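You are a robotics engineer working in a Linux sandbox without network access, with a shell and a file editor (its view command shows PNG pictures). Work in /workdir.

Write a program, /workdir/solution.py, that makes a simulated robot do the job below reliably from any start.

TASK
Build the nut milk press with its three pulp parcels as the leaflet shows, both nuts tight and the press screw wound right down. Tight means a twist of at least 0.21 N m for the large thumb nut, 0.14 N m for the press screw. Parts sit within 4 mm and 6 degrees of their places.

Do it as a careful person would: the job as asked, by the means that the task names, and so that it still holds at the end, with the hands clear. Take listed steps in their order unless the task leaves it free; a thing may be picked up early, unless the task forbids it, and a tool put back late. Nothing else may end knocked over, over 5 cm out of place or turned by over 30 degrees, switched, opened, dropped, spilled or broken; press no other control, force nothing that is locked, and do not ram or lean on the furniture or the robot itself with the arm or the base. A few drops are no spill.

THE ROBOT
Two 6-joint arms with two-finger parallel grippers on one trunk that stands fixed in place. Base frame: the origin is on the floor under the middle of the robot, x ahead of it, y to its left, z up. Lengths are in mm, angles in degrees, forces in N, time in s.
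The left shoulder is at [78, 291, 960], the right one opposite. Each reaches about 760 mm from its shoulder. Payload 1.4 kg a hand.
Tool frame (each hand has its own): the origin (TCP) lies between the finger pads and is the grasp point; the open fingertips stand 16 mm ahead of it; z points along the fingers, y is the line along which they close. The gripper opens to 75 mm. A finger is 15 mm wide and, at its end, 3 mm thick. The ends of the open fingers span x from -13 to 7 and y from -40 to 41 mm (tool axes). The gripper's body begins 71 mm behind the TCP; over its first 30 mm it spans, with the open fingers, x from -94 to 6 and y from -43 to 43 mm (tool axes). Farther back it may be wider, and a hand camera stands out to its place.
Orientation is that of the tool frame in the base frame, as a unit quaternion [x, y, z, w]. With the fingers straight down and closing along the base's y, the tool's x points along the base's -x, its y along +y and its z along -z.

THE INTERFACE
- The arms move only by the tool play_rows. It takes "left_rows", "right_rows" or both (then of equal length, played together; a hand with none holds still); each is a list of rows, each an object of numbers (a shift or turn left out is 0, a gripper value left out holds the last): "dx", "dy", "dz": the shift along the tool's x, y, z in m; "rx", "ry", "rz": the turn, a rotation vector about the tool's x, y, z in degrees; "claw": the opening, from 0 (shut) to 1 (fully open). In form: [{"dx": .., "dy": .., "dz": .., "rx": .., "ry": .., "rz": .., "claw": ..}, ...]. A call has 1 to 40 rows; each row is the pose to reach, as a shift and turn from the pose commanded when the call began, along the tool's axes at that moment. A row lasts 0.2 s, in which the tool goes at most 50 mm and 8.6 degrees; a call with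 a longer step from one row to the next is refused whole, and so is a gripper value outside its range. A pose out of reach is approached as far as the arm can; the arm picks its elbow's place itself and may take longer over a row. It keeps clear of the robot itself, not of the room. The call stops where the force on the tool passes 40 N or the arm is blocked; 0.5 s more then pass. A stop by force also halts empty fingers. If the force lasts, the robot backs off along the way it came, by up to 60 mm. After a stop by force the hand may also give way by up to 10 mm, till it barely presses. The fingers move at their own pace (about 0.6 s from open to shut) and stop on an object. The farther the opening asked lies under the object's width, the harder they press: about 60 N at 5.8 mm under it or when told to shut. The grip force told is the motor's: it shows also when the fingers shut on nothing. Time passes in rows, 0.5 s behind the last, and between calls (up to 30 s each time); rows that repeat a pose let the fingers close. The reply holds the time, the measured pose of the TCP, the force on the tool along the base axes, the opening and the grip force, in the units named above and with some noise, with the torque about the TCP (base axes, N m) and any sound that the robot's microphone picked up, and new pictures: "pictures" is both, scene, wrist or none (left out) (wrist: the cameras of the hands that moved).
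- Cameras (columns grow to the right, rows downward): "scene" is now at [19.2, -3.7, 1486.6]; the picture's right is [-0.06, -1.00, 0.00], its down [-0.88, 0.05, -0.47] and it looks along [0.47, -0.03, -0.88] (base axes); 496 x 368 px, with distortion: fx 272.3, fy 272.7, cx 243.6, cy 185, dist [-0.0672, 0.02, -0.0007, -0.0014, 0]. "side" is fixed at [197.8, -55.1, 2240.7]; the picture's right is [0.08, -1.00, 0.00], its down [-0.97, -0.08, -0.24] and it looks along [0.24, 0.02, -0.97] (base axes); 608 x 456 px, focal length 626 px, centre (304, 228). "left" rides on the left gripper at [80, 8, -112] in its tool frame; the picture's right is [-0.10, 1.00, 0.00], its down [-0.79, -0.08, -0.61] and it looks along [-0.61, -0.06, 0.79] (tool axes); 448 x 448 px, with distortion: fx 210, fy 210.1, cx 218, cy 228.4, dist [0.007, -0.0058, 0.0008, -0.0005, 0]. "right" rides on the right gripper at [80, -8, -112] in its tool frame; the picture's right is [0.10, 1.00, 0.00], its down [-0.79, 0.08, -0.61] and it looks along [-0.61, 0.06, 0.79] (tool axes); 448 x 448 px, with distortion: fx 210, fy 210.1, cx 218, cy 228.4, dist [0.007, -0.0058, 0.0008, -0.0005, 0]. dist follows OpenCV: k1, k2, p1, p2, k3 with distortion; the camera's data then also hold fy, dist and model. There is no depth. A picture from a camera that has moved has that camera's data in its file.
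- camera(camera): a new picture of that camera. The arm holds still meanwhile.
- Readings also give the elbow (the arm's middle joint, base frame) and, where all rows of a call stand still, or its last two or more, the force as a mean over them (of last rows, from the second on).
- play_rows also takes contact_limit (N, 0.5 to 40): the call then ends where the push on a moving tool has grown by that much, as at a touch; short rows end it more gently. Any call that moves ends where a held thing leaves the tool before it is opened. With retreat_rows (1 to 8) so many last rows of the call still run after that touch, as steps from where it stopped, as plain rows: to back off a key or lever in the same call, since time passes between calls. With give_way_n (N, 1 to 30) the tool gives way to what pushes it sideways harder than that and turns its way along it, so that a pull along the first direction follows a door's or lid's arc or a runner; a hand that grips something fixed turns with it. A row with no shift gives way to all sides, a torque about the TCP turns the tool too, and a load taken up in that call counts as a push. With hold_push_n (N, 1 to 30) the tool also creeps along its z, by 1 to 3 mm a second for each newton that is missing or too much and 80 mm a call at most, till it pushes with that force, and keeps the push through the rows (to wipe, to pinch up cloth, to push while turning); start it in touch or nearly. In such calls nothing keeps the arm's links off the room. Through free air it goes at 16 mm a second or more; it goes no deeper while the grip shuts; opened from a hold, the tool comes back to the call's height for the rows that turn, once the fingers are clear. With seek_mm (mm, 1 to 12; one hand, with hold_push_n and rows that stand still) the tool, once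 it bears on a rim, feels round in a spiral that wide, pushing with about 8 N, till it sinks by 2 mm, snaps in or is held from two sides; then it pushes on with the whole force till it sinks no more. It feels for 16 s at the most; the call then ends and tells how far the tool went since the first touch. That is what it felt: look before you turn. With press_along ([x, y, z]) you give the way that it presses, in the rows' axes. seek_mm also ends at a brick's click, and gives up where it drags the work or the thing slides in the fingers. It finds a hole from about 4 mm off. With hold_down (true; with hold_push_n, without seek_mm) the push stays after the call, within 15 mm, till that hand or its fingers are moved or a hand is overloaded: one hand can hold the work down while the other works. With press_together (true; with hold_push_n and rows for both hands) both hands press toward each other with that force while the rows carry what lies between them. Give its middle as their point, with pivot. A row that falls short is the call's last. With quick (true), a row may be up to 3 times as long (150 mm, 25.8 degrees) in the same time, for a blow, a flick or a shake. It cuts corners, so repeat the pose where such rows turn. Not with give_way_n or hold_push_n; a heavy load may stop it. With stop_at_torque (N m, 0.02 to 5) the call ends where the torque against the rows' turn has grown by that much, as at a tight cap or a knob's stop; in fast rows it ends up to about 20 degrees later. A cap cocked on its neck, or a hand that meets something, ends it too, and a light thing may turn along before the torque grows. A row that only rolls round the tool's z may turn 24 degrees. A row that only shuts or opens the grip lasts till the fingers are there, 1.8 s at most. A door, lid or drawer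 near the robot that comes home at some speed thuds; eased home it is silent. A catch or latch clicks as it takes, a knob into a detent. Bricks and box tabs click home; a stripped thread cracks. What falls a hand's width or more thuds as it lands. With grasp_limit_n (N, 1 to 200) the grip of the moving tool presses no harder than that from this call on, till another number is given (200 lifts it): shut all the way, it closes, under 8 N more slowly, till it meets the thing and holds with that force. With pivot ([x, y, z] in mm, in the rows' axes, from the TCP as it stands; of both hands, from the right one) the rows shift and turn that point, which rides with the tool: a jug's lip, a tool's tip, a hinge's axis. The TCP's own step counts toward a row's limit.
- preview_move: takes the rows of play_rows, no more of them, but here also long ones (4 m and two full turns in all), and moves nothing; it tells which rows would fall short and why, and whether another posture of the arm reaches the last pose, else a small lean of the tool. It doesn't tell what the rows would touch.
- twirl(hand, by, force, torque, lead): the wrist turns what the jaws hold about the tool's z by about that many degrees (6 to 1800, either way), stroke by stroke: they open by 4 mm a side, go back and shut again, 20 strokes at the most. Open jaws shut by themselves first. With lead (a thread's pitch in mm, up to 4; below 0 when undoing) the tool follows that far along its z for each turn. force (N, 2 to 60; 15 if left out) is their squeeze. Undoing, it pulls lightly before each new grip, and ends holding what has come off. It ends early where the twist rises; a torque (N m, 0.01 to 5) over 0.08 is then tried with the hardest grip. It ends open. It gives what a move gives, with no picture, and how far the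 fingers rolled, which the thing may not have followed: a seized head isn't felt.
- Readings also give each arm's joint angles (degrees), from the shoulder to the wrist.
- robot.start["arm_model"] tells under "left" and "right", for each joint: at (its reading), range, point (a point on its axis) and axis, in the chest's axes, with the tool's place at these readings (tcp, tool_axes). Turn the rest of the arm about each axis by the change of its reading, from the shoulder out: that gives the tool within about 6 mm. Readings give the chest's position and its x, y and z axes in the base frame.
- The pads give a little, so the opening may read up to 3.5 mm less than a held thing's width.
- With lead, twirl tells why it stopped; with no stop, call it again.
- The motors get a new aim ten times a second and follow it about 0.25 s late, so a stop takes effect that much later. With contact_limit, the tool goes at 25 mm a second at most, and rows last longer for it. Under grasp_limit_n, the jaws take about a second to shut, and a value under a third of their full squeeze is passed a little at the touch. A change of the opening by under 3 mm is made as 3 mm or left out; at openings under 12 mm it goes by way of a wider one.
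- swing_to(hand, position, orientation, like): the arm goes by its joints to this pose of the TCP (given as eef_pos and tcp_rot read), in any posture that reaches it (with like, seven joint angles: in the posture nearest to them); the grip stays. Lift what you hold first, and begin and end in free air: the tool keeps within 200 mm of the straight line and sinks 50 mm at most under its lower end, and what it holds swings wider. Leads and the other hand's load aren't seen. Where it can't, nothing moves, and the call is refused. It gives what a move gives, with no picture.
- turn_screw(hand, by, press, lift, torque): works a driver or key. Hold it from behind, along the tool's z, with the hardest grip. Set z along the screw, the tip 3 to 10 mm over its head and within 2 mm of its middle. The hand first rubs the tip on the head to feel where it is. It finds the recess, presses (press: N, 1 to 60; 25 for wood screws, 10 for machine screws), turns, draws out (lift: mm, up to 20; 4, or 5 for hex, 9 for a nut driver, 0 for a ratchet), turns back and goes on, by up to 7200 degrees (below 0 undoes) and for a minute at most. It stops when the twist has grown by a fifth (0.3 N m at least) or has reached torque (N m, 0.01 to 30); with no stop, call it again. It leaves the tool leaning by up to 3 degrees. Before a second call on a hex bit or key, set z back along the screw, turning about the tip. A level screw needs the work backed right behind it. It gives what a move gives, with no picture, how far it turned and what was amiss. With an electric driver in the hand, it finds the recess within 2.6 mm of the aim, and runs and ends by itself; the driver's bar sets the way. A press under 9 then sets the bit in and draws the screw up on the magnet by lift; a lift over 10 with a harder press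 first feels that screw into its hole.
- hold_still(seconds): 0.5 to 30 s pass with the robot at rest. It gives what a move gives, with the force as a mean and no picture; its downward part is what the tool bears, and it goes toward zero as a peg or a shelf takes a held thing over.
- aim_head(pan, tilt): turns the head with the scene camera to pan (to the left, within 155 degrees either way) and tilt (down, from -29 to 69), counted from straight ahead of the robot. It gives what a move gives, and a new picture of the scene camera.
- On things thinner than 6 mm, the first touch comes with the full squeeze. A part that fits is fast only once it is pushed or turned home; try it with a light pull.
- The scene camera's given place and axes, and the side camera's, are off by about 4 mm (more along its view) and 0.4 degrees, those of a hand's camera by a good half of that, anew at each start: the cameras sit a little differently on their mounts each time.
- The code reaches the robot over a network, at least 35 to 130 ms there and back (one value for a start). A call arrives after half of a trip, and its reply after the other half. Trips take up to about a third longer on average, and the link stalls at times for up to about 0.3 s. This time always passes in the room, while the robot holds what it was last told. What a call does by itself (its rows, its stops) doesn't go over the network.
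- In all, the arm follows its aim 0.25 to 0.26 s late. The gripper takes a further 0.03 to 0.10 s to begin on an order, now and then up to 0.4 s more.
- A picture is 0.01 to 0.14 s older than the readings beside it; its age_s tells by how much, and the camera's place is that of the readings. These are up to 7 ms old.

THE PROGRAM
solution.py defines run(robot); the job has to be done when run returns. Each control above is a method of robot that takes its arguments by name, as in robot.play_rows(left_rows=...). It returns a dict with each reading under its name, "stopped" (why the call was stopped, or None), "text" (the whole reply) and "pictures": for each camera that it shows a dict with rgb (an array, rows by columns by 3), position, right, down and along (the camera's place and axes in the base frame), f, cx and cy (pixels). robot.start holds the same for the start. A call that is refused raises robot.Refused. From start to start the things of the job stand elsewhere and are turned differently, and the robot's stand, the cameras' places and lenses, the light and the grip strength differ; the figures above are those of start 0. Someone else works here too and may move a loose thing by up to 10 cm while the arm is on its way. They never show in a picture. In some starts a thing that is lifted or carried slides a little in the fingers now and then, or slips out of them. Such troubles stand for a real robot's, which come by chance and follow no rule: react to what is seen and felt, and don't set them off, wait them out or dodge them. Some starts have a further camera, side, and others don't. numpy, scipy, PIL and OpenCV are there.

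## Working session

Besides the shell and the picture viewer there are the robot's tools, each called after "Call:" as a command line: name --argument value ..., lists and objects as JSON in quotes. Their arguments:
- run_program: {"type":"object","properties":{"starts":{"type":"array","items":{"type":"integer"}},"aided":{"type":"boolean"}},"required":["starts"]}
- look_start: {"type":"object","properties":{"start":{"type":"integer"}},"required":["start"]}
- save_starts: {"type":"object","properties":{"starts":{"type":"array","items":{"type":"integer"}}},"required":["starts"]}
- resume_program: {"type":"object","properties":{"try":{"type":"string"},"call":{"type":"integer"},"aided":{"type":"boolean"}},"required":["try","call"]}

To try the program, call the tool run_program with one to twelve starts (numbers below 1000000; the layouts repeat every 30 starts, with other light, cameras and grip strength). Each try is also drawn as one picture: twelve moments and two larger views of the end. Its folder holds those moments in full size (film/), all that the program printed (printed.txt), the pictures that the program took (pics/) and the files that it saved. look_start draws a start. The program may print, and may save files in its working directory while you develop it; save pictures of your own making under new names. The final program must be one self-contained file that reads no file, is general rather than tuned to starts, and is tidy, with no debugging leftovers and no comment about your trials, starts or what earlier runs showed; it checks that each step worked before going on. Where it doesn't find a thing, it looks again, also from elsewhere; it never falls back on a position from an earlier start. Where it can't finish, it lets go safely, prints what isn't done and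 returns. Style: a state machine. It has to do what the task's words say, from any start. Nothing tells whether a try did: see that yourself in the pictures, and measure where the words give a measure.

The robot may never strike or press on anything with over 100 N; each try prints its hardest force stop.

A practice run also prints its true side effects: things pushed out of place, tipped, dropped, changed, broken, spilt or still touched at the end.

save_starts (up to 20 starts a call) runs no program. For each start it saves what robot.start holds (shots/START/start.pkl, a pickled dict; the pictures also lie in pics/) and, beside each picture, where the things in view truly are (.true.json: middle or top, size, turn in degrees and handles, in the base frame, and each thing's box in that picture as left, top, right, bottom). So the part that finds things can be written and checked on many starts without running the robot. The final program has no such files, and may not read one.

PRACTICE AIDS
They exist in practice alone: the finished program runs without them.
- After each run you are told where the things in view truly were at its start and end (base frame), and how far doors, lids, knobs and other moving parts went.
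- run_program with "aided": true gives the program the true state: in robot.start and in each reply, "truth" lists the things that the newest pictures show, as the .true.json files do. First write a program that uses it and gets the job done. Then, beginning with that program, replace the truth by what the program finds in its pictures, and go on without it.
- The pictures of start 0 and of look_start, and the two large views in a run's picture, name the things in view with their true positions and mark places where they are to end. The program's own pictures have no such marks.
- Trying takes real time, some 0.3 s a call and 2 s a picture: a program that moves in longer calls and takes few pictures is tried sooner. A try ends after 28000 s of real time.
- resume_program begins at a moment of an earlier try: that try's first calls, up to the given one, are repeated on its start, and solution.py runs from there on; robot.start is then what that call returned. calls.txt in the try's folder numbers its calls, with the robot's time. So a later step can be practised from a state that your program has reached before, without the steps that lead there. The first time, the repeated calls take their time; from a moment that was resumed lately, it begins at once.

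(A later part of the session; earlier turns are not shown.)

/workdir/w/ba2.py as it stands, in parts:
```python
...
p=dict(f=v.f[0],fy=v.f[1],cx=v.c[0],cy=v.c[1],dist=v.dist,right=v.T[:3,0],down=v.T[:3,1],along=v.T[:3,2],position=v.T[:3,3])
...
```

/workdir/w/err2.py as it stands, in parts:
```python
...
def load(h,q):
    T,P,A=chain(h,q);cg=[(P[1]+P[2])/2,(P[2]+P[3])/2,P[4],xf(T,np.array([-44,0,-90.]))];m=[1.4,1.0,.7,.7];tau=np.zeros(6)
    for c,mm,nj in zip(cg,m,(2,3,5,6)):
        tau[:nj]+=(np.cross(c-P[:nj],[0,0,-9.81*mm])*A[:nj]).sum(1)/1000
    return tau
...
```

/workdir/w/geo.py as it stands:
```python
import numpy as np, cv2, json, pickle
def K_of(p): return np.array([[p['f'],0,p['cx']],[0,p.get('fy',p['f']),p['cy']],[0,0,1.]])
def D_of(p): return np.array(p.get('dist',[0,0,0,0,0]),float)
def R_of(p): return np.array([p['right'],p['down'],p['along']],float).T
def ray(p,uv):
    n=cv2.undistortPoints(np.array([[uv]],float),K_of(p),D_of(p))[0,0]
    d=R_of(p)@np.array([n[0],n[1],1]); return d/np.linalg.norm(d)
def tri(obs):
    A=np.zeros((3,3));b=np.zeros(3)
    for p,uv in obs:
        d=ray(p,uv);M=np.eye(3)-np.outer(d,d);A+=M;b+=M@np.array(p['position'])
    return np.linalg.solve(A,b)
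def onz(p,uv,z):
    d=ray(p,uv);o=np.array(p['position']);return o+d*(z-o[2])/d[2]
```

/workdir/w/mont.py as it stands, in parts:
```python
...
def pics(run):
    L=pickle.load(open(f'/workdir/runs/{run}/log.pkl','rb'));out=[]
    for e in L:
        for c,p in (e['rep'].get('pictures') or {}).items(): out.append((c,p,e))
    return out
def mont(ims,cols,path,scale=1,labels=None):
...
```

```bash
cd /workdir; cat w/vis0.py; cat w/shapes0.py
```

```text
import numpy as np, cv2
from kin import *
class Shape:
    def __init__(s): s.P=[];s.T=[];s.boxes=[];s.tubes=[];s.sides=[]
    def line(s,a,b,step=5.,n=None):
        a,b=np.array(a,float),np.array(b,float);L=np.linalg.norm(b-a);n=n or max(2,int(round(L/step)))
        for t in (np.arange(n)+.5)/n: s.P.append(a+(b-a)*t);s.T.append((b-a)/L)
        return s
    def circle(s,x,y,z,r,n=24):
        for a in np.arange(n)*2*np.pi/n:
            s.P.append([x+r*np.cos(a),y+r*np.sin(a),z]);s.T.append([-np.sin(a),np.cos(a),0])
        return s
    def poly(s,pts,z,ns):
        for a,b,n in zip(pts,pts[1:]+pts[:1],ns):
            if n: s.line([*a,z],[*b,z],n=n)
        return s
    def box(s,x,y,w,d,z0,z1,nw,nd,nz=0,foot=True):
        c=[(x-w/2,y-d/2),(x+w/2,y-d/2),(x+w/2,y+d/2),(x-w/2,y+d/2)]
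        s.poly(c,z1,[nw,nd]*2)
        if foot: s.poly(c,z0,[nw,nd]*2)
        if nz:
            for p in c: s.line([*p,z0],[*p,z1],n=nz)
        s.boxes.append([x-w/2,y-d/2,z0,x+w/2,y+d/2,z1]);return s
    def tube(s,x,y,ri,ro,z0,z1,n=24,nz=0,foot=True,top=True):
        if top: s.circle(x,y,z1,ro,n)
        if ri and top: s.circle(x,y,z1,ri,n)
        if foot: s.circle(x,y,z0,ro,n)
        s.tubes.append([x,y,ri,ro,z0,z1])
        for t in (np.arange(nz)+.5)/nz if nz else []: s.sides.append([x,y,z0+(z1-z0)*t,ro])
        return s
    def done(s):
        s.P=np.array(s.P,float).reshape(-1,3);s.T=np.array(s.T,float).reshape(-1,3);s.sides=np.array(s.sides,float).reshape(-1,4);return s
    def points(s,eye):
        if not len(s.sides): return s.P,s.T
        c,r=s.sides[:,:3],s.sides[:,3];v=eye[:2]-c[:,:2];d=np.linalg.norm(v,axis=1);v=v/d[:,None]
        co=np.minimum(r/d,1);si=np.sqrt(1-co*co);out=[]
        for sg in (1,-1):
            p=c.copy();p[:,:2]+=r[:,None]*(v*co[:,None]+sg*si[:,None]*v[:,::-1]*[-1,1]);out.append(p)
        return np.vstack([s.P]+out),np.vstack([s.T,np.tile([0,0,1.],(2*len(c),1))])
    def hides(s,eye,P,e=.25):
        D=P-eye;D=np.where(np.abs(D)<1e-9,1e-9,D);hid=np.zeros(len(P),bool)
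        for b in s.boxes:
            t0=(np.array(b[:3])+e-eye)/D;t1=(np.array(b[3:])-e-eye)/D
            hid|=np.maximum(np.minimum(t0,t1).max(1),0)<np.minimum(np.maximum(t0,t1).min(1),1)
        for x,y,ri,ro,z0,z1 in s.tubes:
            t0=(z0+e-eye[2])/D[:,2];t1=(z1-e-eye[2])/D[:,2]
            lo=np.maximum(np.minimum(t0,t1),0);hi=np.minimum(np.maximum(t0,t1),1)
            o=eye[:2]-[x,y];a=(D[:,:2]**2).sum(1);b=D[:,:2]@o;c=o@o
            f=lambda t:a*t*t+2*b*t+c
            hid|=(lo<hi)&(f(np.clip(-b/a,lo,hi))<(ro-e)**2)&(np.maximum(f(lo),f(hi))>(ri+e if ri else 0)**2)
        return hid
def inv(T):
    return T_of(T[:3,:3].T,-T[:3,:3].T@T[:3,3])
def xf(T,P): return P@T[:3,:3].T+T[:3,3]
def twist(v): return T_of(Rot.from_rotvec(v[3:]).as_matrix(),v[:3])
def flat(x,y,yaw,z=740.): return T_of(Rz(yaw),[x,y,z])
class View:
    def __init__(s,p,hand=None,opening=75):
        s.rgb=p['rgb'];s.f=np.array([p['f'],p.get('fy',p['f'])]);s.c=np.array([p['cx'],p['cy']]);s.dist=np.array(p.get('dist',[0]*5),float)
        R=np.array([p['right'],p['down'],p['along']]).T;U,_,V=np.linalg.svd(R);s.T=T_of(U@V,p['position']);s.T0=s.T.copy()
        s.img=cv2.GaussianBlur(np.sqrt(s.rgb.astype(np.float32)+4),(0,0),.7)
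        s.free=np.ones(s.rgb.shape[:2],np.uint8);s.free[:2]=s.free[-2:]=0;s.free[:,:2]=s.free[:,-2:]=0
        if hand:
            s.free[hand_mask(s,hand,opening)>0]=0
    def px(s,C):
        z=np.maximum(C[:,2],1.);x,y=C[:,0]/z,C[:,1]/z;r=np.minimum(x*x+y*y,3);k1,k2,p1,p2,k3=s.dist;k=1+r*(k1+r*k2)
        return np.stack([x*k+2*p1*x*y+p2*(r+2*x*x),y*k+p1*(r+2*y*y)+2*p2*x*y],1)*s.f+s.c+PIX
    def inside(s,uv):
        h,w=s.free.shape;i=np.clip(np.round(uv),0,[w-1,h-1]).astype(int);return s.free[i[:,1],i[:,0]]>0
    def search(s,uv,n,R):
        d=np.arange(-R-1,R+1.01,.5);t=n[:,::-1]*[-1,1];prof=0
        for k in (-1,0,1):
            m=(uv[:,None]+d[None,:,None]*n[:,None]+k*t[:,None]).astype(np.float32)
            prof=prof+cv2.remap(s.img,m[...,0],m[...,1],cv2.INTER_LINEAR,borderMode=cv2.BORDER_REPLICATE)
        g=np.linalg.norm(prof[:,2:]-prof[:,:-2],axis=2)/3
        m=uv[:,None]+d[None,2:-2,None]*n[:,None];okk=s.inside(m.reshape(-1,2)).reshape(len(uv),-1)
        a,b,c=g[:,:-2],g[:,1:-1],g[:,2:];pk=(b>a)&(b>=c)&okk
        pos=d[2:-2]+.25*np.clip((a-c)/np.minimum(a+c-2*b,-1e-6),-1,1)
        return pos,np.where(pk,b*b/(b*b+.3**2),0)
PIX=0.
CAM={h:T_of(np.array([[-.0995*g,.995,0],[-.789,-.0789*g,-.609],[-.606,-.0606*g,.793]]).T,[80,8*g,-112]) for h,g in SIDE.items()}
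def hand_mask(v,h,opening):
    m=np.zeros(v.rgb.shape[:2],np.uint8);I=inv(CAM[h]);o=opening/2
    parts=[[[x,y,z] for x in (-94,8) for y in (-45,45) for z in (-70,-103)],[[x,y,z] for x in (-80,-5) for y in (-36,36) for z in (-100,-170)]]
    for g in (1,-1):
        parts.append([[x,g*y,z] for x,y,z in [(8,o-1,18),(8,o+4,18),(-10,o-1,18),(8,o+24,-62),(8,o-1,-62),(8,o+24,-75),(-90,o-1,-62),(-90,o+24,-62)]])
    for p in parts:
        cv2.fillConvexPoly(m,cv2.convexHull(v.px(xf(I,np.array(p,float))).astype(np.int32)),1)
    return cv2.dilate(m,np.ones((7,7)))
def sample(v,things,which=None):
    "visible edge points of things [(shape,T)]"
    out=[]
    for k,(sh,T) in enumerate(things):
        if which is not None and k not in which: continue
        eye=xf(inv(T),v.T[:3,3]);P,D=sh.points(eye);W=xf(T,P);C=xf(inv(v.T),W);uv=v.px(C)
        okk=(C[:,2]>20)&v.inside(uv)
        if not okk.any(): continue
        for s2,T2 in things:
            i=np.nonzero(okk)[0];I=inv(T2);okk[i[s2.hides(xf(I,v.T[:3,3]),xf(I,W[i]))]]=False
        t=v.px(xf(inv(v.T),W+.5*D@T[:3,:3].T))-uv;L=np.linalg.norm(t,axis=1);okk&=L>.1*v.f[0]/np.maximum(C[:,2],1)
        i=np.nonzero(okk)[0]
        if len(i): out.append((k,i,W[i],uv[i],(t[i]/L[i,None])[:,::-1]*[-1,1]))
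    return out
def assign(pos,sc,sig,at=0):
    w=sc*np.exp(-.5*((pos-at)/sig)**2);S=w.sum(1)
    return (w*pos).sum(1)/(S+1e-9),S/(S+.15)
def fit_cam(v,things,wide=True):
    if wide:
        S=sample(v,things)
        if not S: return 0,0
        W=np.vstack([s[2] for s in S]);uv=np.vstack([s[3] for s in S]);n=np.vstack([s[4] for s in S])
        R=34;pos,sc=v.search(uv,n,R);L=cv2.GaussianBlur(sc.astype(np.float32),(25,1),3.5);L=np.minimum(L*8,1);C=xf(inv(v.T),W)
        J=np.stack([((v.px(xf(inv(twist(np.eye(6)[j]*1e-3)),C))-uv)*n).sum(1)/1e-3 for j in (3,4,5)],1)
        g=np.radians(np.arange(-7,7.1,.7));G=np.array(np.meshgrid(g,g,g[::2])).reshape(3,-1).T
        idx=np.clip(np.round((G@J.T+R)*2),0,L.shape[1]-1).astype(int)
        best=G[L[np.arange(len(uv)),idx].sum(1).argmax()];v.T=v.T@twist(np.r_[0,0,0,best])
    for sig in (4,4,3,3,2,2,1.4,1,.8,.8):
        S=sample(v,things)
        if not S: return 0,0
        W=np.vstack([s[2] for s in S]);uv=np.vstack([s[3] for s in S]);n=np.vstack([s[4] for s in S])
        pos,sc=v.search(uv,n,int(2.5*sig)+1);r,w=assign(pos,sc,sig);C=xf(inv(v.T),W)
        J=np.stack([((v.px(xf(inv(twist(np.eye(6)[j]*1e-3)),C))-uv)*n).sum(1)/1e-3 for j in range(6)],1)
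        H=J.T@(J*w[:,None])+np.diag([.02]*3+[100]*3);v.T=v.T@twist(np.linalg.solve(H,J.T@(w*r)))
    return w.mean(),len(w)
def draw(v,things,z=2,gain=1.3):
    im=cv2.resize(np.clip(v.rgb*gain,0,255).astype(np.uint8),None,fx=z,fy=z,interpolation=cv2.INTER_CUBIC)
    e=cv2.resize(v.free,None,fx=z,fy=z,interpolation=0);im[(cv2.dilate(e,np.ones((2,2)))>e)]=(0,0,255)
    for k,i,W,uv,n in sample(v,things):
        for p in uv: cv2.circle(im,tuple(np.round(((p+.5)*z-.5)*16).astype(int)),12,(0,255,255),-1,cv2.LINE_AA,4)
    return im
from vis0 import *
G=dict(pl=12,pw=154,pd=106,py=35,ph=62,px=97,pr=7,sh=177,sr=4,ry=-55,ro=31.5,ri=28.7,rh=16,pinx=49,piny=48.5,pinx2=72.5,piny2=28,
  hx=97,hr=8.5,hr2=8.5,bt=12,bro=22,bri=19.5,gh=5,gro=10,gri=5.5,gt=14,pand=92,panw=2.5,spw=20,sph=11,cupi=25,sv1=23.5,svz=12,svi=25,svi2=21,coli=4.5,nuti=4.5,nutr=15,nutz=4,hor=16,hoi=6,hoh=22,kr=23,kz=35,kh=52)
def shapes(g):
    class A: pass
    a=A();a.__dict__.update(g);S={}
    b=Shape().box(0,0,240,195,0,a.pl,30,24).box(0,a.py,a.pw,a.pd,a.pl,a.ph,20,14,6).tube(0,a.ry,a.ri,a.ro,a.pl,a.rh,28,foot=False)
    for x in (-a.px,a.px): b.tube(x,a.py,0,a.pr,a.pl,a.sh,8,16,foot=False).tube(x,a.py,0,a.sr,a.sh,210,4,6,foot=False,top=False)
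    S['press base']=b
    r=Shape().box(0,0,226,56,0,8,28,8)
    for x in (-a.hx,a.hx): r.circle(x,0,8,a.hr,14)
    S['long press rack']=r
    r=Shape().box(0,0,226,56,0,a.bt,28,8).tube(0,0,a.bri,a.bro,a.bt,16,20,foot=False)
    for x in (-a.hx,a.hx): r.circle(x,0,a.bt,a.hr2,14)
    S['pressing board']=r
    r=Shape().box(0,0,232,34,0,a.gt,28,6).circle(0,0,a.gt,a.gro,14).circle(0,0,a.gt,a.gri,10)
    for x in (-a.hx,a.hx): r.circle(x,0,a.gt,a.gh,10)
    S['green cross bar']=r
    S['short drain rack']=Shape().box(0,0,128,56,0,10,16,8)
    S['pulp parcel']=Shape().box(0,0,100,52,1.5,14.5,12,6)
    S['red thrust block']=Shape().tube(0,0,0,18,0,16,24,3)
    S['catch cup']=Shape().tube(0,0,a.cupi,27.5,0,36,28,5)
    S['brass sieve']=Shape().tube(0,0,a.svi,28.5,a.svz,24,28,2).tube(0,0,a.svi2,a.sv1,0,a.svz,24,2,top=False).circle(0,0,a.svz,a.svi2,24)
    S['steel collar']=Shape().tube(0,0,a.coli,11,0,8,16,2)
    S['large thumb nut']=Shape().tube(0,0,a.nuti,a.nutr,a.nutz,15,20,2)
    S['holder']=Shape().tube(0,0,a.hoi,a.hor,0,a.hoh,20,3)
    p=Shape();y1=66;y0=66-a.pand;w=a.panw;s=a.spw/2
    for k in (0,w):
        p.poly([(s,y0+k),(70-k,y0+k),(70-k,y1-k),(-70+k,y1-k),(-70+k,y0+k),(-s,y0+k)],17,[7,12,18,12,7,0])
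        for x in (s-k,k-s): p.line([x,y0,a.sph],[x,-66,a.sph],n=6)
    p.poly([(s,y0),(70,y0),(70,y1),(-70,y1),(-70,y0),(-s,y0),(-s,-66),(s,-66)],0,[7,12,18,12,7,5,3,5])
    p.boxes+=[[-70,y0,0,70,y1,3],[-70,y0,0,-70+w,y1,17],[70-w,y0,0,70,y1,17],[-70,y1-w,0,70,y1,17],[-70,y0,0,-s,y0+w,17],[s,y0,0,70,y0+w,17],[-s,-66,0,s,y0,3],[-s,-66,0,-s+w,y0,a.sph],[s-w,-66,0,s,y0,a.sph]]
    S['drip pan']=p
    return {k:v.done() for k,v in S.items()}
import json,glob
def truth(s):
    th={}
    for f in glob.glob(f'/workdir/shots/{s%30}/pics/*.true.json'):
        for t in json.load(open(f))['things']: th[(t['name'],tuple(t['centre']))]=t
    return [(t['name'],t['centre'][0],t['centre'][1],t['yaw']) for t in th.values()]
```

View /workdir/start0/pics/000_scene.png

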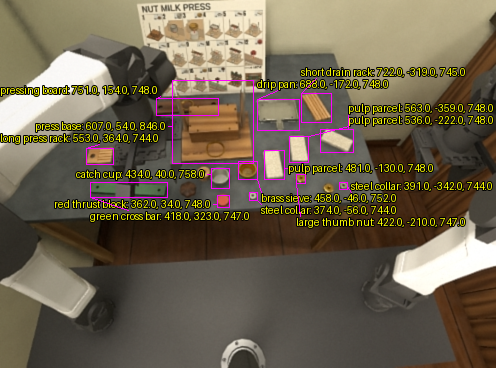

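```bash
cd /workdir/w; rm -f ba.pkl; cat tab.py; python tab.py; cat mont.py; cat err2.py; cat ../shots/0/pics/*side.true.json | head -c 1500
```

```text
import json,glob,pickle,os
import numpy as np
allt={}
for s in range(30):
    th={}
    for f in glob.glob(f'shots/{s}/pics/*.true.json'):
        for t in json.load(open(f))['things']:
            th[(t['name'],tuple(t['centre']))]=t
    allt[s]=list(th.values())
names=sorted({t['name'] for s in allt for t in allt[s]})
print(names)
for n in names:
    print('==',n, {tuple(t['size']) for s in allt for t in allt[s] if t['name']==n},{tuple(t['foot_top_z']) for s in allt for t in allt[s] if t['name']==n}, {t['tilt'] for s in allt for t in allt[s] if t['name']==n})
    print('  '.join(f"{s}:"+'|'.join(f"{t['centre'][0]:.0f},{t['centre'][1]:.0f},{t['yaw']:.0f}" for t in allt[s] if t['name']==n) for s in allt))
for s in range(30):
    d=pickle.load(open(f'shots/{s}/start.pkl','rb'))
    print(s,list(d['pictures']),d['left_eef_pos'],d['right_eef_pos'],d['chest position'],d['head pan, tilt'],d['pictures']['scene']['f'],d['pictures']['left']['f'],d['pictures']['scene']['position'])
[]
import sys,pickle,numpy as np,cv2
def pics(run):
    L=pickle.load(open(f'/workdir/runs/{run}/log.pkl','rb'));out=[]
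    for e in L:
        for c,p in (e['rep'].get('pictures') or {}).items(): out.append((c,p,e))
    return out
def mont(ims,cols,path,scale=1,labels=None):
    ims=[cv2.resize(i,None,fx=scale,fy=scale,interpolation=cv2.INTER_CUBIC if scale>1 else cv2.INTER_AREA) if scale!=1 else i for i in ims]
    h=max(i.shape[0] for i in ims);w=max(i.shape[1] for i in ims);rows=-(-len(ims)//cols)
    W=np.zeros((rows*h,cols*w,3),np.uint8)
    for k,i in enumerate(ims):
        y,x=k//cols*h,k%cols*w;W[y:y+i.shape[0],x:x+i.shape[1]]=i
        if labels is not None: cv2.putText(W,str(labels[k]),(x+3,y+14),cv2.FONT_HERSHEY_SIMPLEX,.5,(255,255,0),1)
    cv2.imwrite(path,W[:,:,::-1])
from ba import *
from scipy.optimize import least_squares
views,objs,g=pickle.load(open('ba.pkl','rb'))
def load(h,q):
    T,P,A=chain(h,q);cg=[(P[1]+P[2])/2,(P[2]+P[3])/2,P[4],xf(T,np.array([-44,0,-90.]))];m=[1.4,1.0,.7,.7];tau=np.zeros(6)
    for c,mm,nj in zip(cg,m,(2,3,5,6)):
        tau[:nj]+=(np.cross(c-P[:nj],[0,0,-9.81*mm])*A[:nj]).sum(1)/1000
    return tau
def model(h,q,lag,x):
    o=T_of(np.eye(3),[60,300*SIDE[h],960])
    return o@twist(np.r_[x[:3],np.radians(x[3:6])])@inv(o)@fk(h,q+x[6:12]+x[18:24]*load(h,q)+x[24:30]*np.tanh(2*lag)+x[30:36]*q/100)@twist(np.r_[x[12:15],np.radians(x[15:18])])
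for ri,run in enumerate(('005_start62','005_start32')):
  L=pickle.load(open(f'../runs/{run}/log.pkl','rb'));qs=[];last={}
  for e in L:
    last.update(e['rep'])
    for c in (e['rep'].get('pictures') or {}): qs.append((c,q_of(c,last[c+'_joint angles']),ik(c,e['cmd'][c])))
  V=views[51*ri:51*ri+51]
  for h in SIDE:
    E=inv(CAM[h]);D=[(ik(h,v.T0@E),(qc-q)*(i<14 or h=='right'),v.T@E) for i,(v,(c,q,qc)) in enumerate(zip(V,qs)) if c==h and i not in(25,42,45,49)]
    for name,pr in dict(tool=[3]*3+[.5]*3+[1e-4]*6+[5]*3+[3]*3+[1e-4]*18,off=[3]*3+[.5]*3+[2]*6+[5]*3+[3]*3+[1e-4]*18,flex=[3]*3+[.5]*3+[2]*6+[5]*3+[3]*3+[.3]*6+[1e-4]*12,all=[3]*3+[.5]*3+[2]*6+[5]*3+[3]*3+[.3]*6+[.3]*6+[1]*6).items():
        pr=np.array(pr)
        def res(x):
            out=[]
            for q,lag,T in D:
                M=model(h,q,lag,x*pr);out.append(np.r_[T[:3,3]-M[:3,3],5*Rot.from_matrix(M[:3,:3].T@T[:3,:3]).as_rotvec(degrees=True)])
            return np.r_[np.ravel(out),x]
        r=least_squares(res,np.zeros(36),loss='soft_l1',max_nfev=12);R=r.fun[:-36].reshape(-1,6)
        print(run,h,name,'rms',R.std(0)/[1,1,1,5,5,5]);
        if name in('flex','all'): print('   ',*(r.x*pr).reshape(6,6))
{"time_s": 0.0, "things": [{"name": "press base", "centre": [607.0, 54.0, 846.0], "size": [240.0, 195.0, 212.0], "yaw": -89.0, "tilt": 0, "foot_top_z": [740.0, 952.0], "box": [222, 172, 325, 256]}, {"name": "catch cup", "centre": [434.0, 40.0, 758.0], "size": [55.0, 55.0, 36.0], "yaw": -29.0, "tilt": 0, "foot_top_z": [740.0, 776.0], "box": [261, 270, 284, 294]}, {"name": "brass sieve", "centre": [458.0, -46.0, 752.0], "size": [57.0, 57.0, 24.0], "yaw": -94.0, "tilt": 0, "foot_top_z": [740.0, 764.0], "box": [298, 264, 321, 288]}, {"name": "drip pan", "centre": [688.0, -172.0, 748.0], "size": [140.0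, 132.0, 17.0], "yaw": -90.0, "tilt": 0, "foot_top_z": [740.0, 757.0], "box": [338, 162, 397, 217]}, {"name": "short drain rack", "centre": [722.0, -319.0, 745.0], "size": [128.0, 56.0, 10.0], "yaw": 14.0, "tilt": 0, "foot_top_z": [740.0, 750.0], "box": [410, 156, 443, 209]}, {"name": "pulp parcel", "centre": [481.0, -130.0, 748.0], "size": [100.0, 52.0, 16.0], "yaw": 1.0, "tilt": 0, "foot_top_z": [740.0, 756.0], "box": [333, 250, 356, 292]}, {"name": "long press rack", "centre": [553.0, 364.0, 744.0], "size": [226.0, 56.0, 8.0], "yaw": -89.0, "tilt": 0, "foot_top_z": [740.0, 748.0], "box": [99, 211, 194, 240]}, {"name": "pulp parcel", "centre": [536.0, -222.0, 748.0], "size": [100.0, 52.0, 16.0], "yaw": -2.0, "tilt": 0, "foot_top_z": [740.0, 756.0], "box": [371, 230, 396, 273]}, {"name": "long press rack", "centre": [722.0, 365.0, 744.0], "size": [226.0, 56.0, 8.0], "yaw": -174.0, "Traceback (most recent call last):
  File "/workdir/w/tab.py", line 16, in <module>
    d=pickle.load(open(f'shots/{s}/start.pkl','rb'))
                  ~~~~^^^^^^^^^^^^^^^^^^^^^^^^^^^^^
FileNotFoundError: [Errno 2] No such file or directory: 'shots/0/start.pkl'
```

View /workdir/start0/pics/000_side.png

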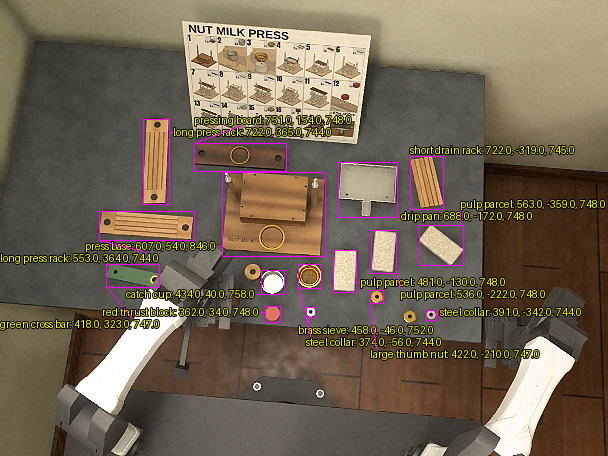

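```bash
cd /workdir; python w/tab.py 2>&1 | cut -c1-1500
```

```text
['brass sieve', 'catch cup', 'drip pan', 'green cross bar', 'large thumb nut', 'long press rack', 'press base', 'pressing board', 'pulp parcel', 'red thrust block', 'short drain rack', 'steel collar']
== brass sieve {(57.0, 57.0, 24.0)} {(740.0, 764.0)} {0}
0:458,-46,-94  1:289,-84,2  2:227,7,-123  3:359,-137,86  4:294,27,-146  5:347,98,59  6:354,-8,90  7:431,-2,-170  8:386,-54,-95  9:361,-253,117  10:303,-302,57  11:275,-80,-49  12:264,123,48  13:273,22,-101  14:332,-285,87  15:362,307,-47  16:239,100,106  17:223,166,85  18:473,-307,40  19:337,-2,7  20:267,-102,178  21:360,-23,-104  22:351,-25,-88  23:331,-208,-78  24:354,-251,178  25:716,147,-90  26:328,-101,151  27:390,90,122  28:363,-56,-91  29:286,114,-111
== catch cup {(55.0, 55.0, 36.0)} {(740.0, 776.0)} {0}
0:434,40,-29  1:275,219,-18  2:256,125,0  3:394,10,37  4:344,125,2  5:280,204,-21  6:329,297,-70  7:323,-125,-176  8:374,-148,106  9:356,170,-90  10:329,276,-160  11:368,-19,112  12:354,149,-87  13:288,321,-157  14:278,33,-177  15:487,31,125  16:225,426,33  17:299,112,-175  18:366,103,86  19:342,253,101  20:205,295,30  21:416,66,-88  22:435,32,23  23:374,75,-147  24:425,2,177  25:416,155,-89  26:354,319,89  27:613,-37,-167  28:355,24,-91  29:279,368,-9
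== drip pan {(140.0, 132.0, 17.0)} {(740.0, 757.0)} {0}
0:688,-172,-90  1:670,-200,82  2:538,78,-90  3:638,-172,-90  4:580,-71,-86  5:594,-62,-97  6:669,-138,-81  7:651,-202,-102  8:633,-199,-88  9:659,-44,-69  10:603,-38,-10  11:602,-170,-88  12:579,-24,-85  13:588,-72,-90  14:589,-89,-100  15:687,-110,0  16:540,-84,5  17:546,-59,67  18:613,-64,-89  19:608,-67,-91  20:552,-124,6  21:647,-121,-82  22:676,-112,-93  23:644,-124,-98  24:638,-122,-90  25:663,-38,-100  26:646,-24,-87  27:737,-80,-93  28:603,-212,26  29:590,-69,-93
== green cross bar {(232.0, 34.0, 14.0)} {(740.0, 754.0)} {0}
0:418,323,83  1:351,387,-85  2:281,640,95  3:398,325,-90  4:345,474,-96  5:311,398,-103  6:398,375,-90  7:367,326,-102  8:378,398,-87  9:372,561,134  10:334,489,-102  11:310,311,59  12:327,490,-98  13:352,539,-94  14:334,398,-80  15:452,403,-88  16:298,429,-90  17:289,469,-94  18:307,451,-81  19:342,431,-91  20:297,432,-92  21:375,383,-81  22:404,366,90  23:363,337,112  24:371,351,100  25:408,499,-91  26:383,487,-94  27:406,360,-93  28:332,369,80  29:348,425,-90
== large thumb nut {(30.0, 30.0, 15.0)} {(740.0, 755.0)} {0}
0:422,-210,-61  1:381,-197,-89  2:299,-14,-95  3:391,-238,-85  4:443,-198,-113  5:296,-163,-82  6:337,-159,-20  7:379,-216,4  8:393,-276,-67  9:312,-25,-22  10:337,-102,-69  11:334,-260,-118  12:334,-87,-82  13:342,-8,97  14:299,-31,102  15:409,-196,-105  16:261,-108,-108  17:319,-149,-122  18:314,-122,-91  19:404,-239,-133  20:391,-283,-69  21:367,-166,-103  22:379,-190,-96  23:367,-136,-143  24:522,-213,-100  25:383,-8,-109  26:412,-84,-110  27:394,-55,-104  28:339,-252,131  29:297,-28,-110
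== long press rack {(226.0, 56.0, 8.0)} {(740.0, 748.0)} {0}
0:553,364,-89|722,365,-174  1:425,381,-88|509,370,-94  2:381,622,93|463,566,-89  3:474,328,-88|561,323,91  4:419,421,-90|531,446,-91  5:431,414,-94|521,422,-91  6:467,439,-88|581,397,-90  7:480,350,-91|568,349,-91  8:481,343,-88|575,322,-89  9:277,257,95|513,465,-90  10:430,425,-88|521,427,-90  11:433,315,-89|519,315,-89  12:428,456,-87|514,465,-91  13:436,420,-98|530,434,89  14:426,432,-89|514,409,-92  15:526,353,-93|615,384,-90  16:382,410,-92|487,445,102  17:370,418,-91|476,480,-93  18:415,463,-95|540,460,-71  19:412,419,-86|527,415,-83  20:383,346,-92|474,370,-93  21:460,381,-90|548,388,-88  22:486,359,-88|564,365,-91  23:477,379,-84|601,391,-90  24:482,405,-89|564,389,92  25:479,496,-88|573,486,-93  26:469,506,-96|621,582,-87  27:487,477,-89|579,424,-89  28:418,331,-94|525,333,-76  29:423,413,-87|506,414,-91
== press base {(240.0, 195.0, 212.0)} {(740.0, 952.0)} {0}
0:607,54,-89  1:503,109,-92  2:437,300,-99  3:581,43,-92  4:493,151,-93  5:531,159,-93  6:556,98,-88  7:626,49,-80  8:574,53,83  9:510,203,-92  10:556,159,177  11:525,56,-88  12:506,189,-89  13:514,135,-89  14:595,144,92  15:672,97,-93  16:502,147,-81  17:503,166,-8  18:565,147,-86  19:555,152,-94  20:523,92,-88  21:586,115,177  22:624,75,0  23:573,112,-92  24:600,100,-85  25:564,200,-90  26:555,211,-92  27:554,151,92  28:510,36,-91  29:524,150,-88
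== pressing board {(226.0, 56.0, 16.0)} {(740.0, 756.0)} {0}
0:751,154,-89  1:617,390,-105  2:566,580,86  3:661,310,-87  4:664,486,-114  5:597,434,-91  6:661,404,-90  7:702,352,77  8:664,380,-87  9:598,460,-90  10:647,464,-118  11:643,353,-86  12:612,461,-100  13:659,362,91  14:625,415,-108  15:705,371,-96  16:599,514,-98  17:589,472,97  18:763,492,-96  19:706,466,-23  20:639,434,3  21:691,364,-108  22:676,369,78  23:756,405,51  24:648,396,-90  25:679,466,-91  26:732,460,-84  27:665,465,95  28:650,347,-93  29:605,428,-93
== pulp parcel {(100.0, 52.0, 16.0)} {(740.0, 756.0)} {0}
0:481,-130,1|536,-222,-2|563,-359,-125  1:413,-77,-16|485,-210,27|357,-358,157  2:362,115,13|385,32,2|326,-162,-92  3:475,-132,-6|501,-211,-1|511,-295,1  4:432,-36,-10|426,-115,3|399,-291,9  5:450,-16,-6|429,-128,-4|454,-262,-30  6:485,-85,-4|501,-160,2|493,-322,139  7:499,-139,-10|474,-222,8|541,-351,10  8:484,-141,-5|480,-235,-1|559,-345,94  9:401,21,11|413,-88,10|493,-202,-89  10:384,-23,10|426,-124,-3|441,-200,2  11:446,-119,4|452,-195,3|452,-290,29  12:392,21,-6|434,-72,2|429,-165,0  13:447,-32,-1|442,-143,-6|470,-276,-116  14:431,-33,-13|425,-127,0|441,-200,2  15:476,-64,4|535,-154,0|575,-271,135  16:314,-22,26|391,-167,0|332,-296,-10  17:342,-46,-5|400,-154,106|379,-283,-98  18:421,-30,1|426,-112,5|425,-220,0  19:444,-25,-6|442,-119,0|534,-193,7  20:392,-79,-5|404,-200,-15|433,-359,17  21:488,-39,-6|488,-138,-4|489,-325,-142  22:465,-80,10|501,-164,7|487,-256,-12  23:461,-81,-4|498,-154,2|491,-250,2  24:501,-77,2|502,-149,-2|584,-304,-51  25:397,69,-2|490,-34,-21|503,-167,-18  26:366,99,33|425,-17,3|505,-188,113  27:488,-31,-7|470,-130,1|491,-200,2  28:419,-132,1|440,-232,-1|366,-334,22  29:442,-28,-1|440,-109,8|509,-228,3
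== red thrust block {(36.0, 36.0, 16.0)} {(740.0, 756.0)} {0}
0:362,34,-85  1:651,165,-169  2:192,518,-39  3:337,260,13  4:281,291,112  5:277,-45,-72  6:319,418,-125  7:341,-38,-43  8:402,16,-93  9:341,104,-10  10:289,19,-60  11:302,152,-175  12:285,227,5  13:330,115,14  14:344,90,0  15:371,151,-22  16:233,221,-31  17:248,260,82  18:265,168,-175  19:350,-97,-83  20:386,142,-87  21:330,58,161  22:342,-136,-74  23:400,-4,143  24:311,190,-2  25:340,378,177  26:316,499,-96  27:309,428,-76  28:282,-33,155  29:286,32,17
== short drain rack {(128.0, 56.0, 10.0)} {(740.0, 750.0)} {0}
0:722,-319,14  1:530,-329,177  2:706,18,17  3:432,-381,9  4:683,-238,138  5:736,-178,-71  6:743,-302,-70  7:687,-401,-1  8:749,-372,-171  9:671,-201,173  10:674,-253,-159  11:634,-324,-35  12:612,-191,-124  13:682,-253,-92  14:696,-265,61  15:753,-274,-24  16:664,-196,86  17:548,-261,106  18:592,-242,119  19:777,-214,85  20:708,-280,-116  21:679,-307,133  22:717,-299,-96  23:641,-304,-178  24:707,-283,-119  25:740,-221,-131  26:712,-202,42  27:723,-253,90  28:618,-387,134  29:683,-229,-30
== steel collar {(22.0, 22.0, 8.0)} {(740.0, 748.0)} {0}
0:391,-342,87|374,-56,-158  1:317,37,44|269,57,-28  2:455,-86,77|394,-63,132  3:678,-295,-18|767,-211,-88  4:352,252,135|534,-217,-104  5:352,26,62|359,-22,120  6:414,29,-98|487,-237,-153  7:364,15,-86|445,180,29  8:339,-273,140|749,-280,-58  9:427,-174,143|381,-178,-88  10:292,108,-47|346,72,-177  11:312,-325,-52|347,-139,18  12:289,27,1|303,326,14  13:352,-62,106|314,-175,-111  14:425,38,-156|413,106,-4  15:401,-337,-82|388,-88,-116  16:335,99,-69|234,-208,-158  17:291,23,70|288,-250,120  18:288,-213,31|274,43,179  19:649,-293,39|481,-299,146  20:455,-269,72|249,-180,-175  21:424,212,-150|396,-231,-28  22:347,-313,74|362,-240,-117  23:398,-213,-178|333,-274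,93  24:340,-44,-43|402,-182,-115  25:387,304,-55|350,126,-19  26:474,-95,81|329,200,-71  27:537,-326,28|332,-32,-33  28:329,-176,-59|470,-355,169  29:348,-158,-37|582,-307,-23
0 ['scene', 'right', 'left', 'side'] [295.8, 152.5, 1009.4] [269.6, -450.3, 977.9] [-0.2, -0.1, 959.9] [-3.2, 61.7] 272.3 210.0 [  19.2   -3.7 1486.6]
1 ['scene', 'right', 'left', 'side'] [281.9, 183.4, 1016.5] [268.4, -51.9, 979.1] [-0.0, 0.0, 960.1] [3.7, 57.6] 240.4 210.0 [  23.8    4.6 1491.4]
2 ['scene', 'right', 'left', 'side'] [278.5, 415.4, 1021.2] [267.3, 24.8, 981.4] [-0.0, 0.0, 959.9] [30.0, 63.1] 236.6 210.0 [   9.    31.8 1484.9]
3 ['scene', 'right', 'left', 'side'] [292.6, 161.5, 979.4] [265.3, -460.3, 1010.0] [-0.1, 0.1, 960.0] [13.0, 65.6] 208.5 210.0 [  13.    13.6 1482.3]
4 ['scene', 'right', 'left', 'side'] [316.0, 236.2, 980.1] [291.6, -405.0, 976.7] [0.0, -0.0, 960.1] [15.5, 55.9] 243.3 210.0 [  23.3   19.2 1493.5]
5 ['scene', 'right', 'left', 'side'] [330.6, 295.6, 1009.4] [288.7, -410.7, 976.3] [-0.1, 0.1, 960.0] [5.6, 59.1] 225.8 210.0 [  22.     6.7 1489.5]
6 ['scene', 'right', 'left', 'side'] [302.0, 146.5, 1011.7] [283.6, -435.0, 1007.4] [0.0, 0.2, 959.9] [5.0, 54.2] 237.5 210.0 [  27.4    6.4 1495.6]
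7 ['scene', 'right', 'left', 'side'] [315.0, 103.2, 982.0] [258.5, -461.7, 975.9] [-0.2, 0.2, 959.9] [-0.5, 56.4] 269.0 210.0 [ 2.5200e+01 -6.0000e-01  1.4928e+03]
8 ['scene', 'right', 'left', 'side'] [311.4, 133.7, 983.1] [262.6, -454.5, 979.1] [-0.2, -0.2, 960.0] [10.3, 53.1] 276.3 210.0 [  27.6   13.4 1497. ]
9 ['scene', 'right', 'left', 'side'] [290.3, 274.0, 1019.8] [272.7, 1.8, 980.6] [-0.0, 0.1, 959.9] [16.1, 58.4] 268.9 210.0 [  20.4   19.1 1490.4]
10 ['scene', 'right', 'left', 'side'] [329.2, 218.7, 981.4] [268.4, -21.2, 982.5] [0.2, 0.0, 960.0] [14.8, 50.3] 217.9 210.0 [  29.    19.7 1500.8]
11 ['scene', 'right', 'left', 'side'] [297.2, 150.2, 980.2] [266.7, -453.2, 976.6] [-0.0, -0.1, 960.0] [2.1, 54.3] 262.9 210.0 [  27.5    2.6 1495.5]
12 ['scene', 'right', 'left', 'side'] [315.2, 243.5, 1019.6] [271.6, -1.4, 981.3] [-0.0, 0.1, 959.9] [16.7, 57.2] 213.7 210.0 [  21.4   20.2 1491.8]
13 ['scene', 'right', 'left', 'side'] [312.7, 302.2, 1022.6] [297.3, -395.8, 980.9] [0.1, -0.1, 959.9] [8.5, 56.5] 241.4 210.0 [  24.4   10.5 1492.7]
14 ['scene', 'right', 'left', 'side'] [337.0, 260.0, 980.5] [288.9, -417.0, 1004.7] [0.3, 0.3, 959.9] [13.6, 60.2] 267.6 210.0 [  19.2   15.7 1488.3]
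15 ['scene', 'right', 'left', 'side'] [296.3, 152.8, 1028.4] [282.2, -436.2, 976.7] [-0.1, 0.1, 960.0] [9.1, 52.5] 239.1 210.0 [  28.5   11.9 1497.8]
16 ['scene', 'right', 'left', 'side'] [318.6, 235.9, 1007.7] [269.1, -15.5, 981.1] [-0.1, -0.1, 959.9] [15.9, 59.8] 233.3 210.0 [  19.    18.5 1488.8]
17 ['scene', 'right', 'left', 'side'] [315.2, 242.8, 1026.4] [270.6, -4.1, 981.7] [-0.0, 0.1, 960.0] [12.9, 58.7] 266.6 210.0 [  21.1   15.4 1490.1]
18 ['scene', 'right', 'left', 'side'] [319.0, 239.0, 979.8] [294.9, -401.7, 977.4] [0.2, 0.1, 960.0] [20.1, 55.7] 220.2 210.0 [  21.7   24.8 1493.7]
19 ['scene', 'right', 'left', 'side'] [342.5, 287.8, 980.7] [289.5, -416.2, 978.5] [-0.0, 0.0, 959.9] [17.2, 54.8] 255.6 210.0 [  23.8   21.7 1494.9]
20 ['scene', 'right', 'left', 'side'] [288.5, 165.9, 979.4] [279.0, -430.8, 977.3] [0.0, 0.0, 960.1] [4.6, 51.4] 215.1 210.0 [  30.2    6.1 1499.3]
21 ['scene', 'right', 'left', 'side'] [325.8, 226.7, 980.6] [281.6, -433.8, 976.7] [-0.0, 0.1, 959.9] [13.0, 61.7] 236.7 210.0 [  17.6   14.7 1486.5]
22 ['scene', 'right', 'left', 'side'] [293.1, 160.0, 1024.6] [273.1, -445.7, 978.0] [-0.1, -0.0, 960.0] [7.5, 58.4] 264.2 210.0 [  22.4    9.  1490.3]
23 ['scene', 'right', 'left', 'side'] [293.8, 153.7, 980.5] [276.4, -438.4, 977.9] [-0.1, -0.0, 960.0] [10.9, 53.4] 271.4 210.0 [  27.1   14.  1496.7]
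24 ['scene', 'right', 'left', 'side'] [277.4, 185.4, 1009.1] [277.8, -437.5, 976.3] [-0.0, 0.1, 959.8] [19.7, 63.2] 206.1 210.0 [  13.8   21.4 1484.8]
25 ['scene', 'right', 'left', 'side'] [303.9, 300.3, 1019.6] [299.4, -397.7, 976.9] [-0.0, 0.0, 960.0] [7.5, 48.8] 251.5 210.0 [  32.3   10.3 1502.8]
26 ['scene', 'right', 'left', 'side'] [301.2, 254.7, 979.8] [300.4, -386.3, 978.9] [-0.2, -0.1, 960.2] [16.3, 57.3] 243.3 210.0 [  21.5   19.8 1491.8]
27 ['scene', 'right', 'left', 'side'] [315.5, 242.4, 980.5] [289.4, -412.8, 977.3] [-0.2, 0.1, 960.1] [8.9, 55.6] 243.8 210.0 [  25.3   11.2 1493.8]
28 ['scene', 'right', 'left', 'side'] [300.4, 141.5, 980.6] [300.4, -143.8, 1007.4] [-0.0, 0.0, 960.0] [9.9, 59.4] 230.7 210.0 [  21.    11.8 1489.3]
29 ['scene', 'right', 'left', 'side'] [333.5, 212.3, 980.1] [288.7, -411.0, 975.1] [0.1, -0.1, 959.9] [17.4, 60.5] 273.8 210.0 [  17.8   20.  1487.7]
```

View /workdir/w/m0.png

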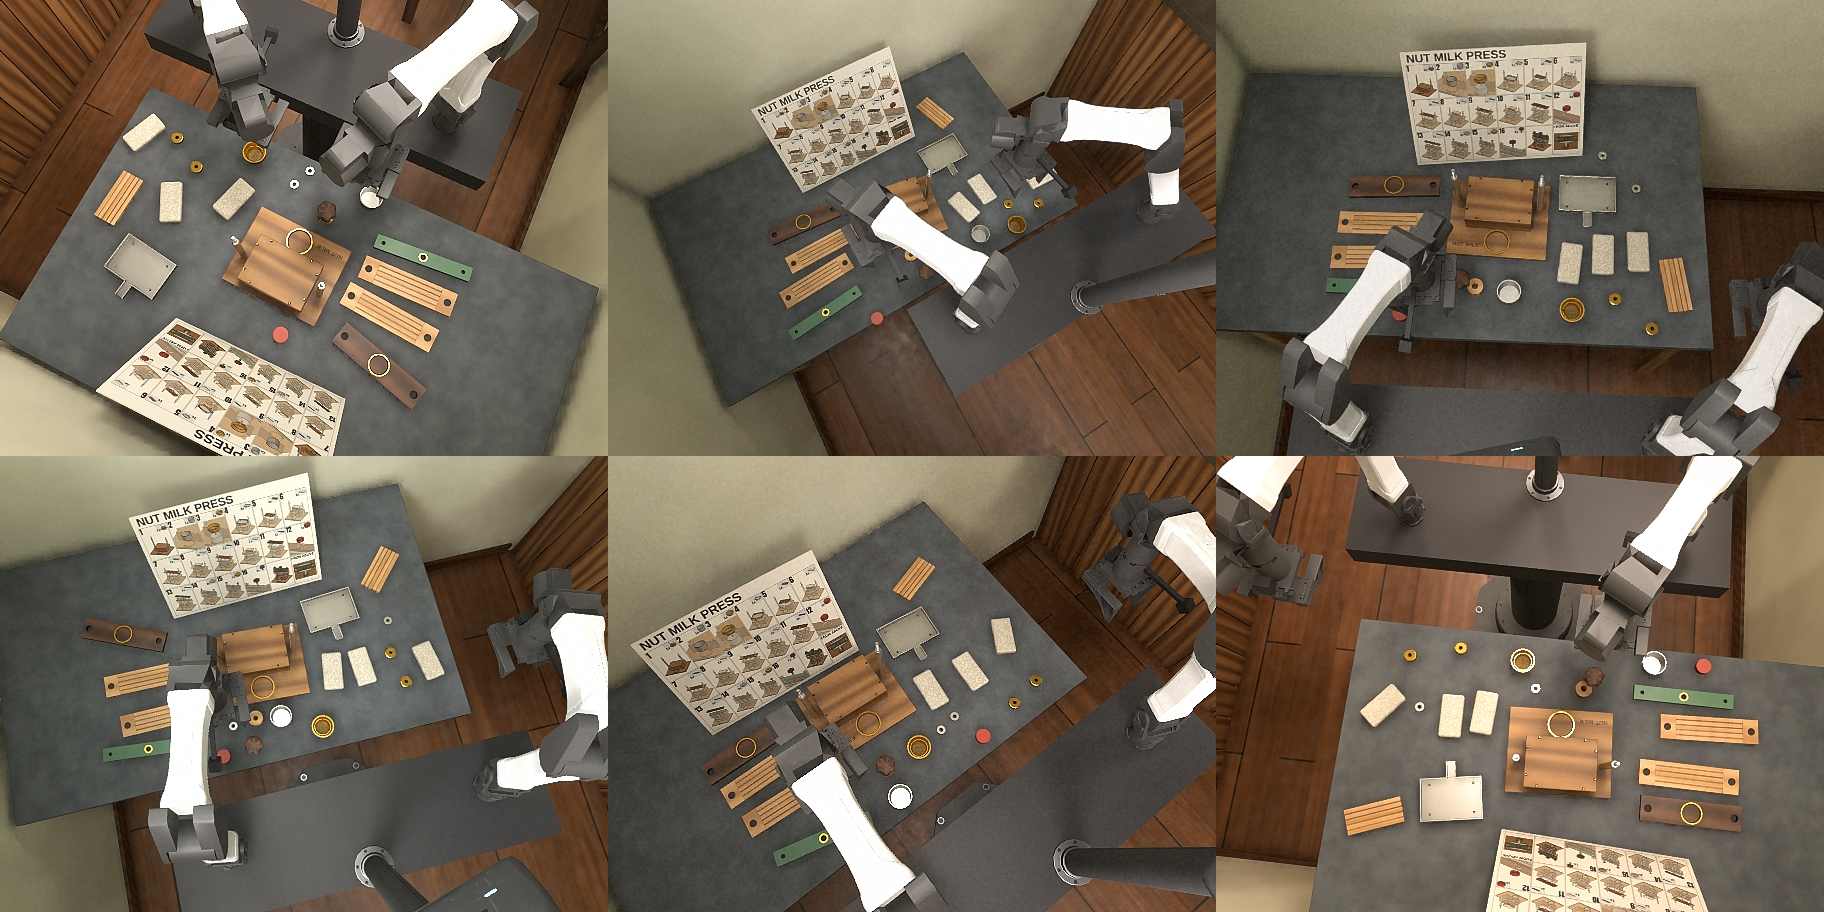

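```bash
cd /workdir/w; cat ba.py; cat ba2.py; python -c "
from mont import *
P=pics('006_start62')
print([(c,e['tag']) for c,p,e in P])
mont([np.clip(p['rgb']*1.5,0,255).astype(np.uint8) for c,p,e in P[:8]],4,'a.png',1,list(range(8)))
import pickle
v,o,g=pickle.load(open('ba2.pkl','rb'));print({k:round(x,1) for k,x in g.items()})
"
```

```text
from shapes0 import *
from mont import *
import scipy.sparse as sp, scipy.sparse.linalg as spl
def ba(views,objs,g,keys,shapes,sigs=(4,3,3,2,2,1.4,1.4,1,1,.8,.8),fixed=0):
    nv,no,nk=len(views),len(objs),len(keys)
    for sig in sigs:
        S=shapes(g);Sk=[shapes({**g,k:g[k]+.01}) for k in keys]
        dep={n:[j for j in range(nk) if not (np.array_equal(Sk[j][n].P,S[n].P) and np.array_equal(Sk[j][n].sides,S[n].sides))] for n in S}
        th=[(S[n],T) for n,T in objs];N=6*nv+3*no+nk;H=np.zeros((N,N));B=np.zeros(N);tw=[]
        for vi,v in enumerate(views):
            I=inv(v.T)
            for k,i,W,uv,n in sample(v,th):
                name,T=objs[k];pos,sc=v.search(uv,n,int(2.5*sig)+1);r,w=assign(pos,sc,sig);C=xf(I,W);tw.append(w)
                w=w*np.clip(np.median(C[:,2])/200,.7,5)**-2
                f=lambda C:((v.px(C)-uv)*n).sum(1)
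                cols=[f(xf(inv(twist(np.eye(6)[j]*1e-3)),C))/1e-3 for j in range(6)];idx=list(range(6*vi,6*vi+6))
                L=xf(inv(T),W)
                cols+=[f(xf(I@T@twist(np.eye(6)[j]*1e-3),L))/1e-3 for j in (0,1,5)];idx+=list(range(6*nv+3*k,6*nv+3*k+3))
                eye=xf(inv(T),v.T[:3,3])
                for j in dep[name]:
                    cols.append(f(xf(I@T,Sk[j][name].points(eye)[0][i]))/.01);idx.append(6*nv+3*no+j)
                J=np.stack(cols,1);H[np.ix_(idx,idx)]+=J.T@(J*w[:,None]);B[idx]+=J.T@(w*r)
        reg=np.r_[np.tile([.02]*3+[100]*3,nv),np.tile([.1,.1,1000],no),[.3]*nk];reg[6*nv+3*fixed:6*nv+3*fixed+3]=1e9
        x=np.linalg.solve(H+np.diag(reg),B)
        for vi,v in enumerate(views): v.T=v.T@twist(x[6*vi:6*vi+6])
        for k in range(no): d=x[6*nv+3*k:6*nv+3*k+3];objs[k][1]=objs[k][1]@twist(np.r_[d[:2],0,0,0,d[2]])
        for j,k in enumerate(keys): g[k]+=x[6*nv+3*no+j]
        print(sig,np.concatenate(tw).mean().round(3))
    print({k:round(float(g[k]),2) for k in keys})
if __name__=='__main__':
    g=dict(G,pw=162,pd=112,ph=63,py=35,px=98,hx=98,ry=-58,bt=12);S=shapes(g)
    objs=[[n,flat(x,y,a)] for n,x,y,a in truth(2)];objs.sort(key=lambda o:o[0]!='press base');objs.append(['holder',flat(299,340,0)])
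    views=[]
    for run in ('005_start62','005_start32'):
        for c,p,e in pics(run):
            v=View(p,c);v.h=c;v.e=e;q=fit_cam(v,[(S[n],T) for n,T in objs[:-1]]);views.append(v)
    keys=[k for k in g if not k.startswith(('pin','k'))]
    ba(views,objs,g,keys,shapes,sigs=(4,4,3,3,3,2,2,2,1.4,1.4,1,1,.8,.8))
    pickle.dump((views,objs,g),open('ba.pkl','wb'))
    S=shapes(g);th=[(S[n],T) for n,T in objs]
    mont([draw(views[i],th)[::-1,::-1] for i in (0,27,45,31,33,40)],3,'a.png',0.75)
from ba import *
views,objs,g=pickle.load(open('ba.pkl','rb'))
g.update(pl=14,pw=158,pd=112,py=27.7,ph=68,px=97,pr=7,sh=177.5,sr=4,ry=-59.5,ro=31.7,ri=28.7,rh=18,hx=97,hr=8.3,hr2=8.3,bt=12,bro=22.5,bri=19.5,gh=4.6,gro=9,gri=5.5,pand=96,panw=2,spw=22,sph=11,cupi=25,sv1=24,hor=17,hoi=5.5,hoh=25)
v=views[27]
import geo
p=dict(f=v.f[0],fy=v.f[1],cx=v.c[0],cy=v.c[1],dist=v.dist,right=v.T[:3,0],down=v.T[:3,1],along=v.T[:3,2],position=v.T[:3,3])
o=geo.onz(p,(447-(1221-672)/1.5,447-373/1.5),765);print(o);objs[-1][1]=flat(o[0],o[1],0)
views=[v for v in views if v.T[2,3]<1010 or np.random.rand()<.4]
keys=[k for k in g if not k.startswith(('pin','k'))]
ba(views,objs,g,keys,shapes,sigs=(1,1,.8,.8,.7,.7,.7,.7,.7,.7))
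print([(n,T[:2,3]) for n,T in objs])
pickle.dump((views,objs,g),open('ba2.pkl','wb'))
[('right', 'hand'), ('right', 'hand'), ('right', 'hand'), ('right', 'hand'), ('left', 'closed'), ('right', 'hand'), ('right', 'hand'), ('left', 'closed'), ('left', 'closed'), ('left', None), ('left', None), ('left', None), ('side', None), ('scene', None), ('left', None), ('left', None), ('left', None), ('side', None), ('left', None), ('left', None), ('side', None)]
{'pl': np.float64(13.6), 'pw': np.float64(157.8), 'pd': np.float64(112.6), 'py': np.float64(27.9), 'ph': np.float64(67.2), 'px': np.float64(97.6), 'pr': np.float64(7.4), 'sh': np.float64(177.3), 'sr': np.float64(3.6), 'ry': np.float64(-60.4), 'ro': np.float64(31.1), 'ri': np.float64(30.4), 'rh': np.float64(18.3), 'pinx': 49, 'piny': 48.5, 'pinx2': 72.5, 'piny2': 28, 'hx': np.float64(97.0), 'hr': np.float64(8.1), 'hr2': np.float64(7.7), 'bt': np.float64(10.5), 'bro': np.float64(21.1), 'bri': np.float64(21.0), 'gh': np.float64(4.2), 'gro': np.float64(10.9), 'gri': np.float64(5.9), 'gt': np.float64(13.8), 'pand': np.float64(95.9), 'panw': np.float64(0.1), 'spw': np.float64(19.3), 'sph': np.float64(10.5), 'cupi': np.float64(25.1), 'sv1': np.float64(24.4), 'svz': np.float64(12.1), 'svi': np.float64(25.2), 'svi2': np.float64(21.6), 'coli': np.float64(4.3), 'nuti': np.float64(4.4), 'nutr': np.float64(14.6), 'nutz': np.float64(5.8), 'hor': np.float64(19.1), 'hoi': np.float64(6.5), 'hoh': np.float64(23.9), 'kr': 23, 'kz': 35, 'kh': 52}
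```

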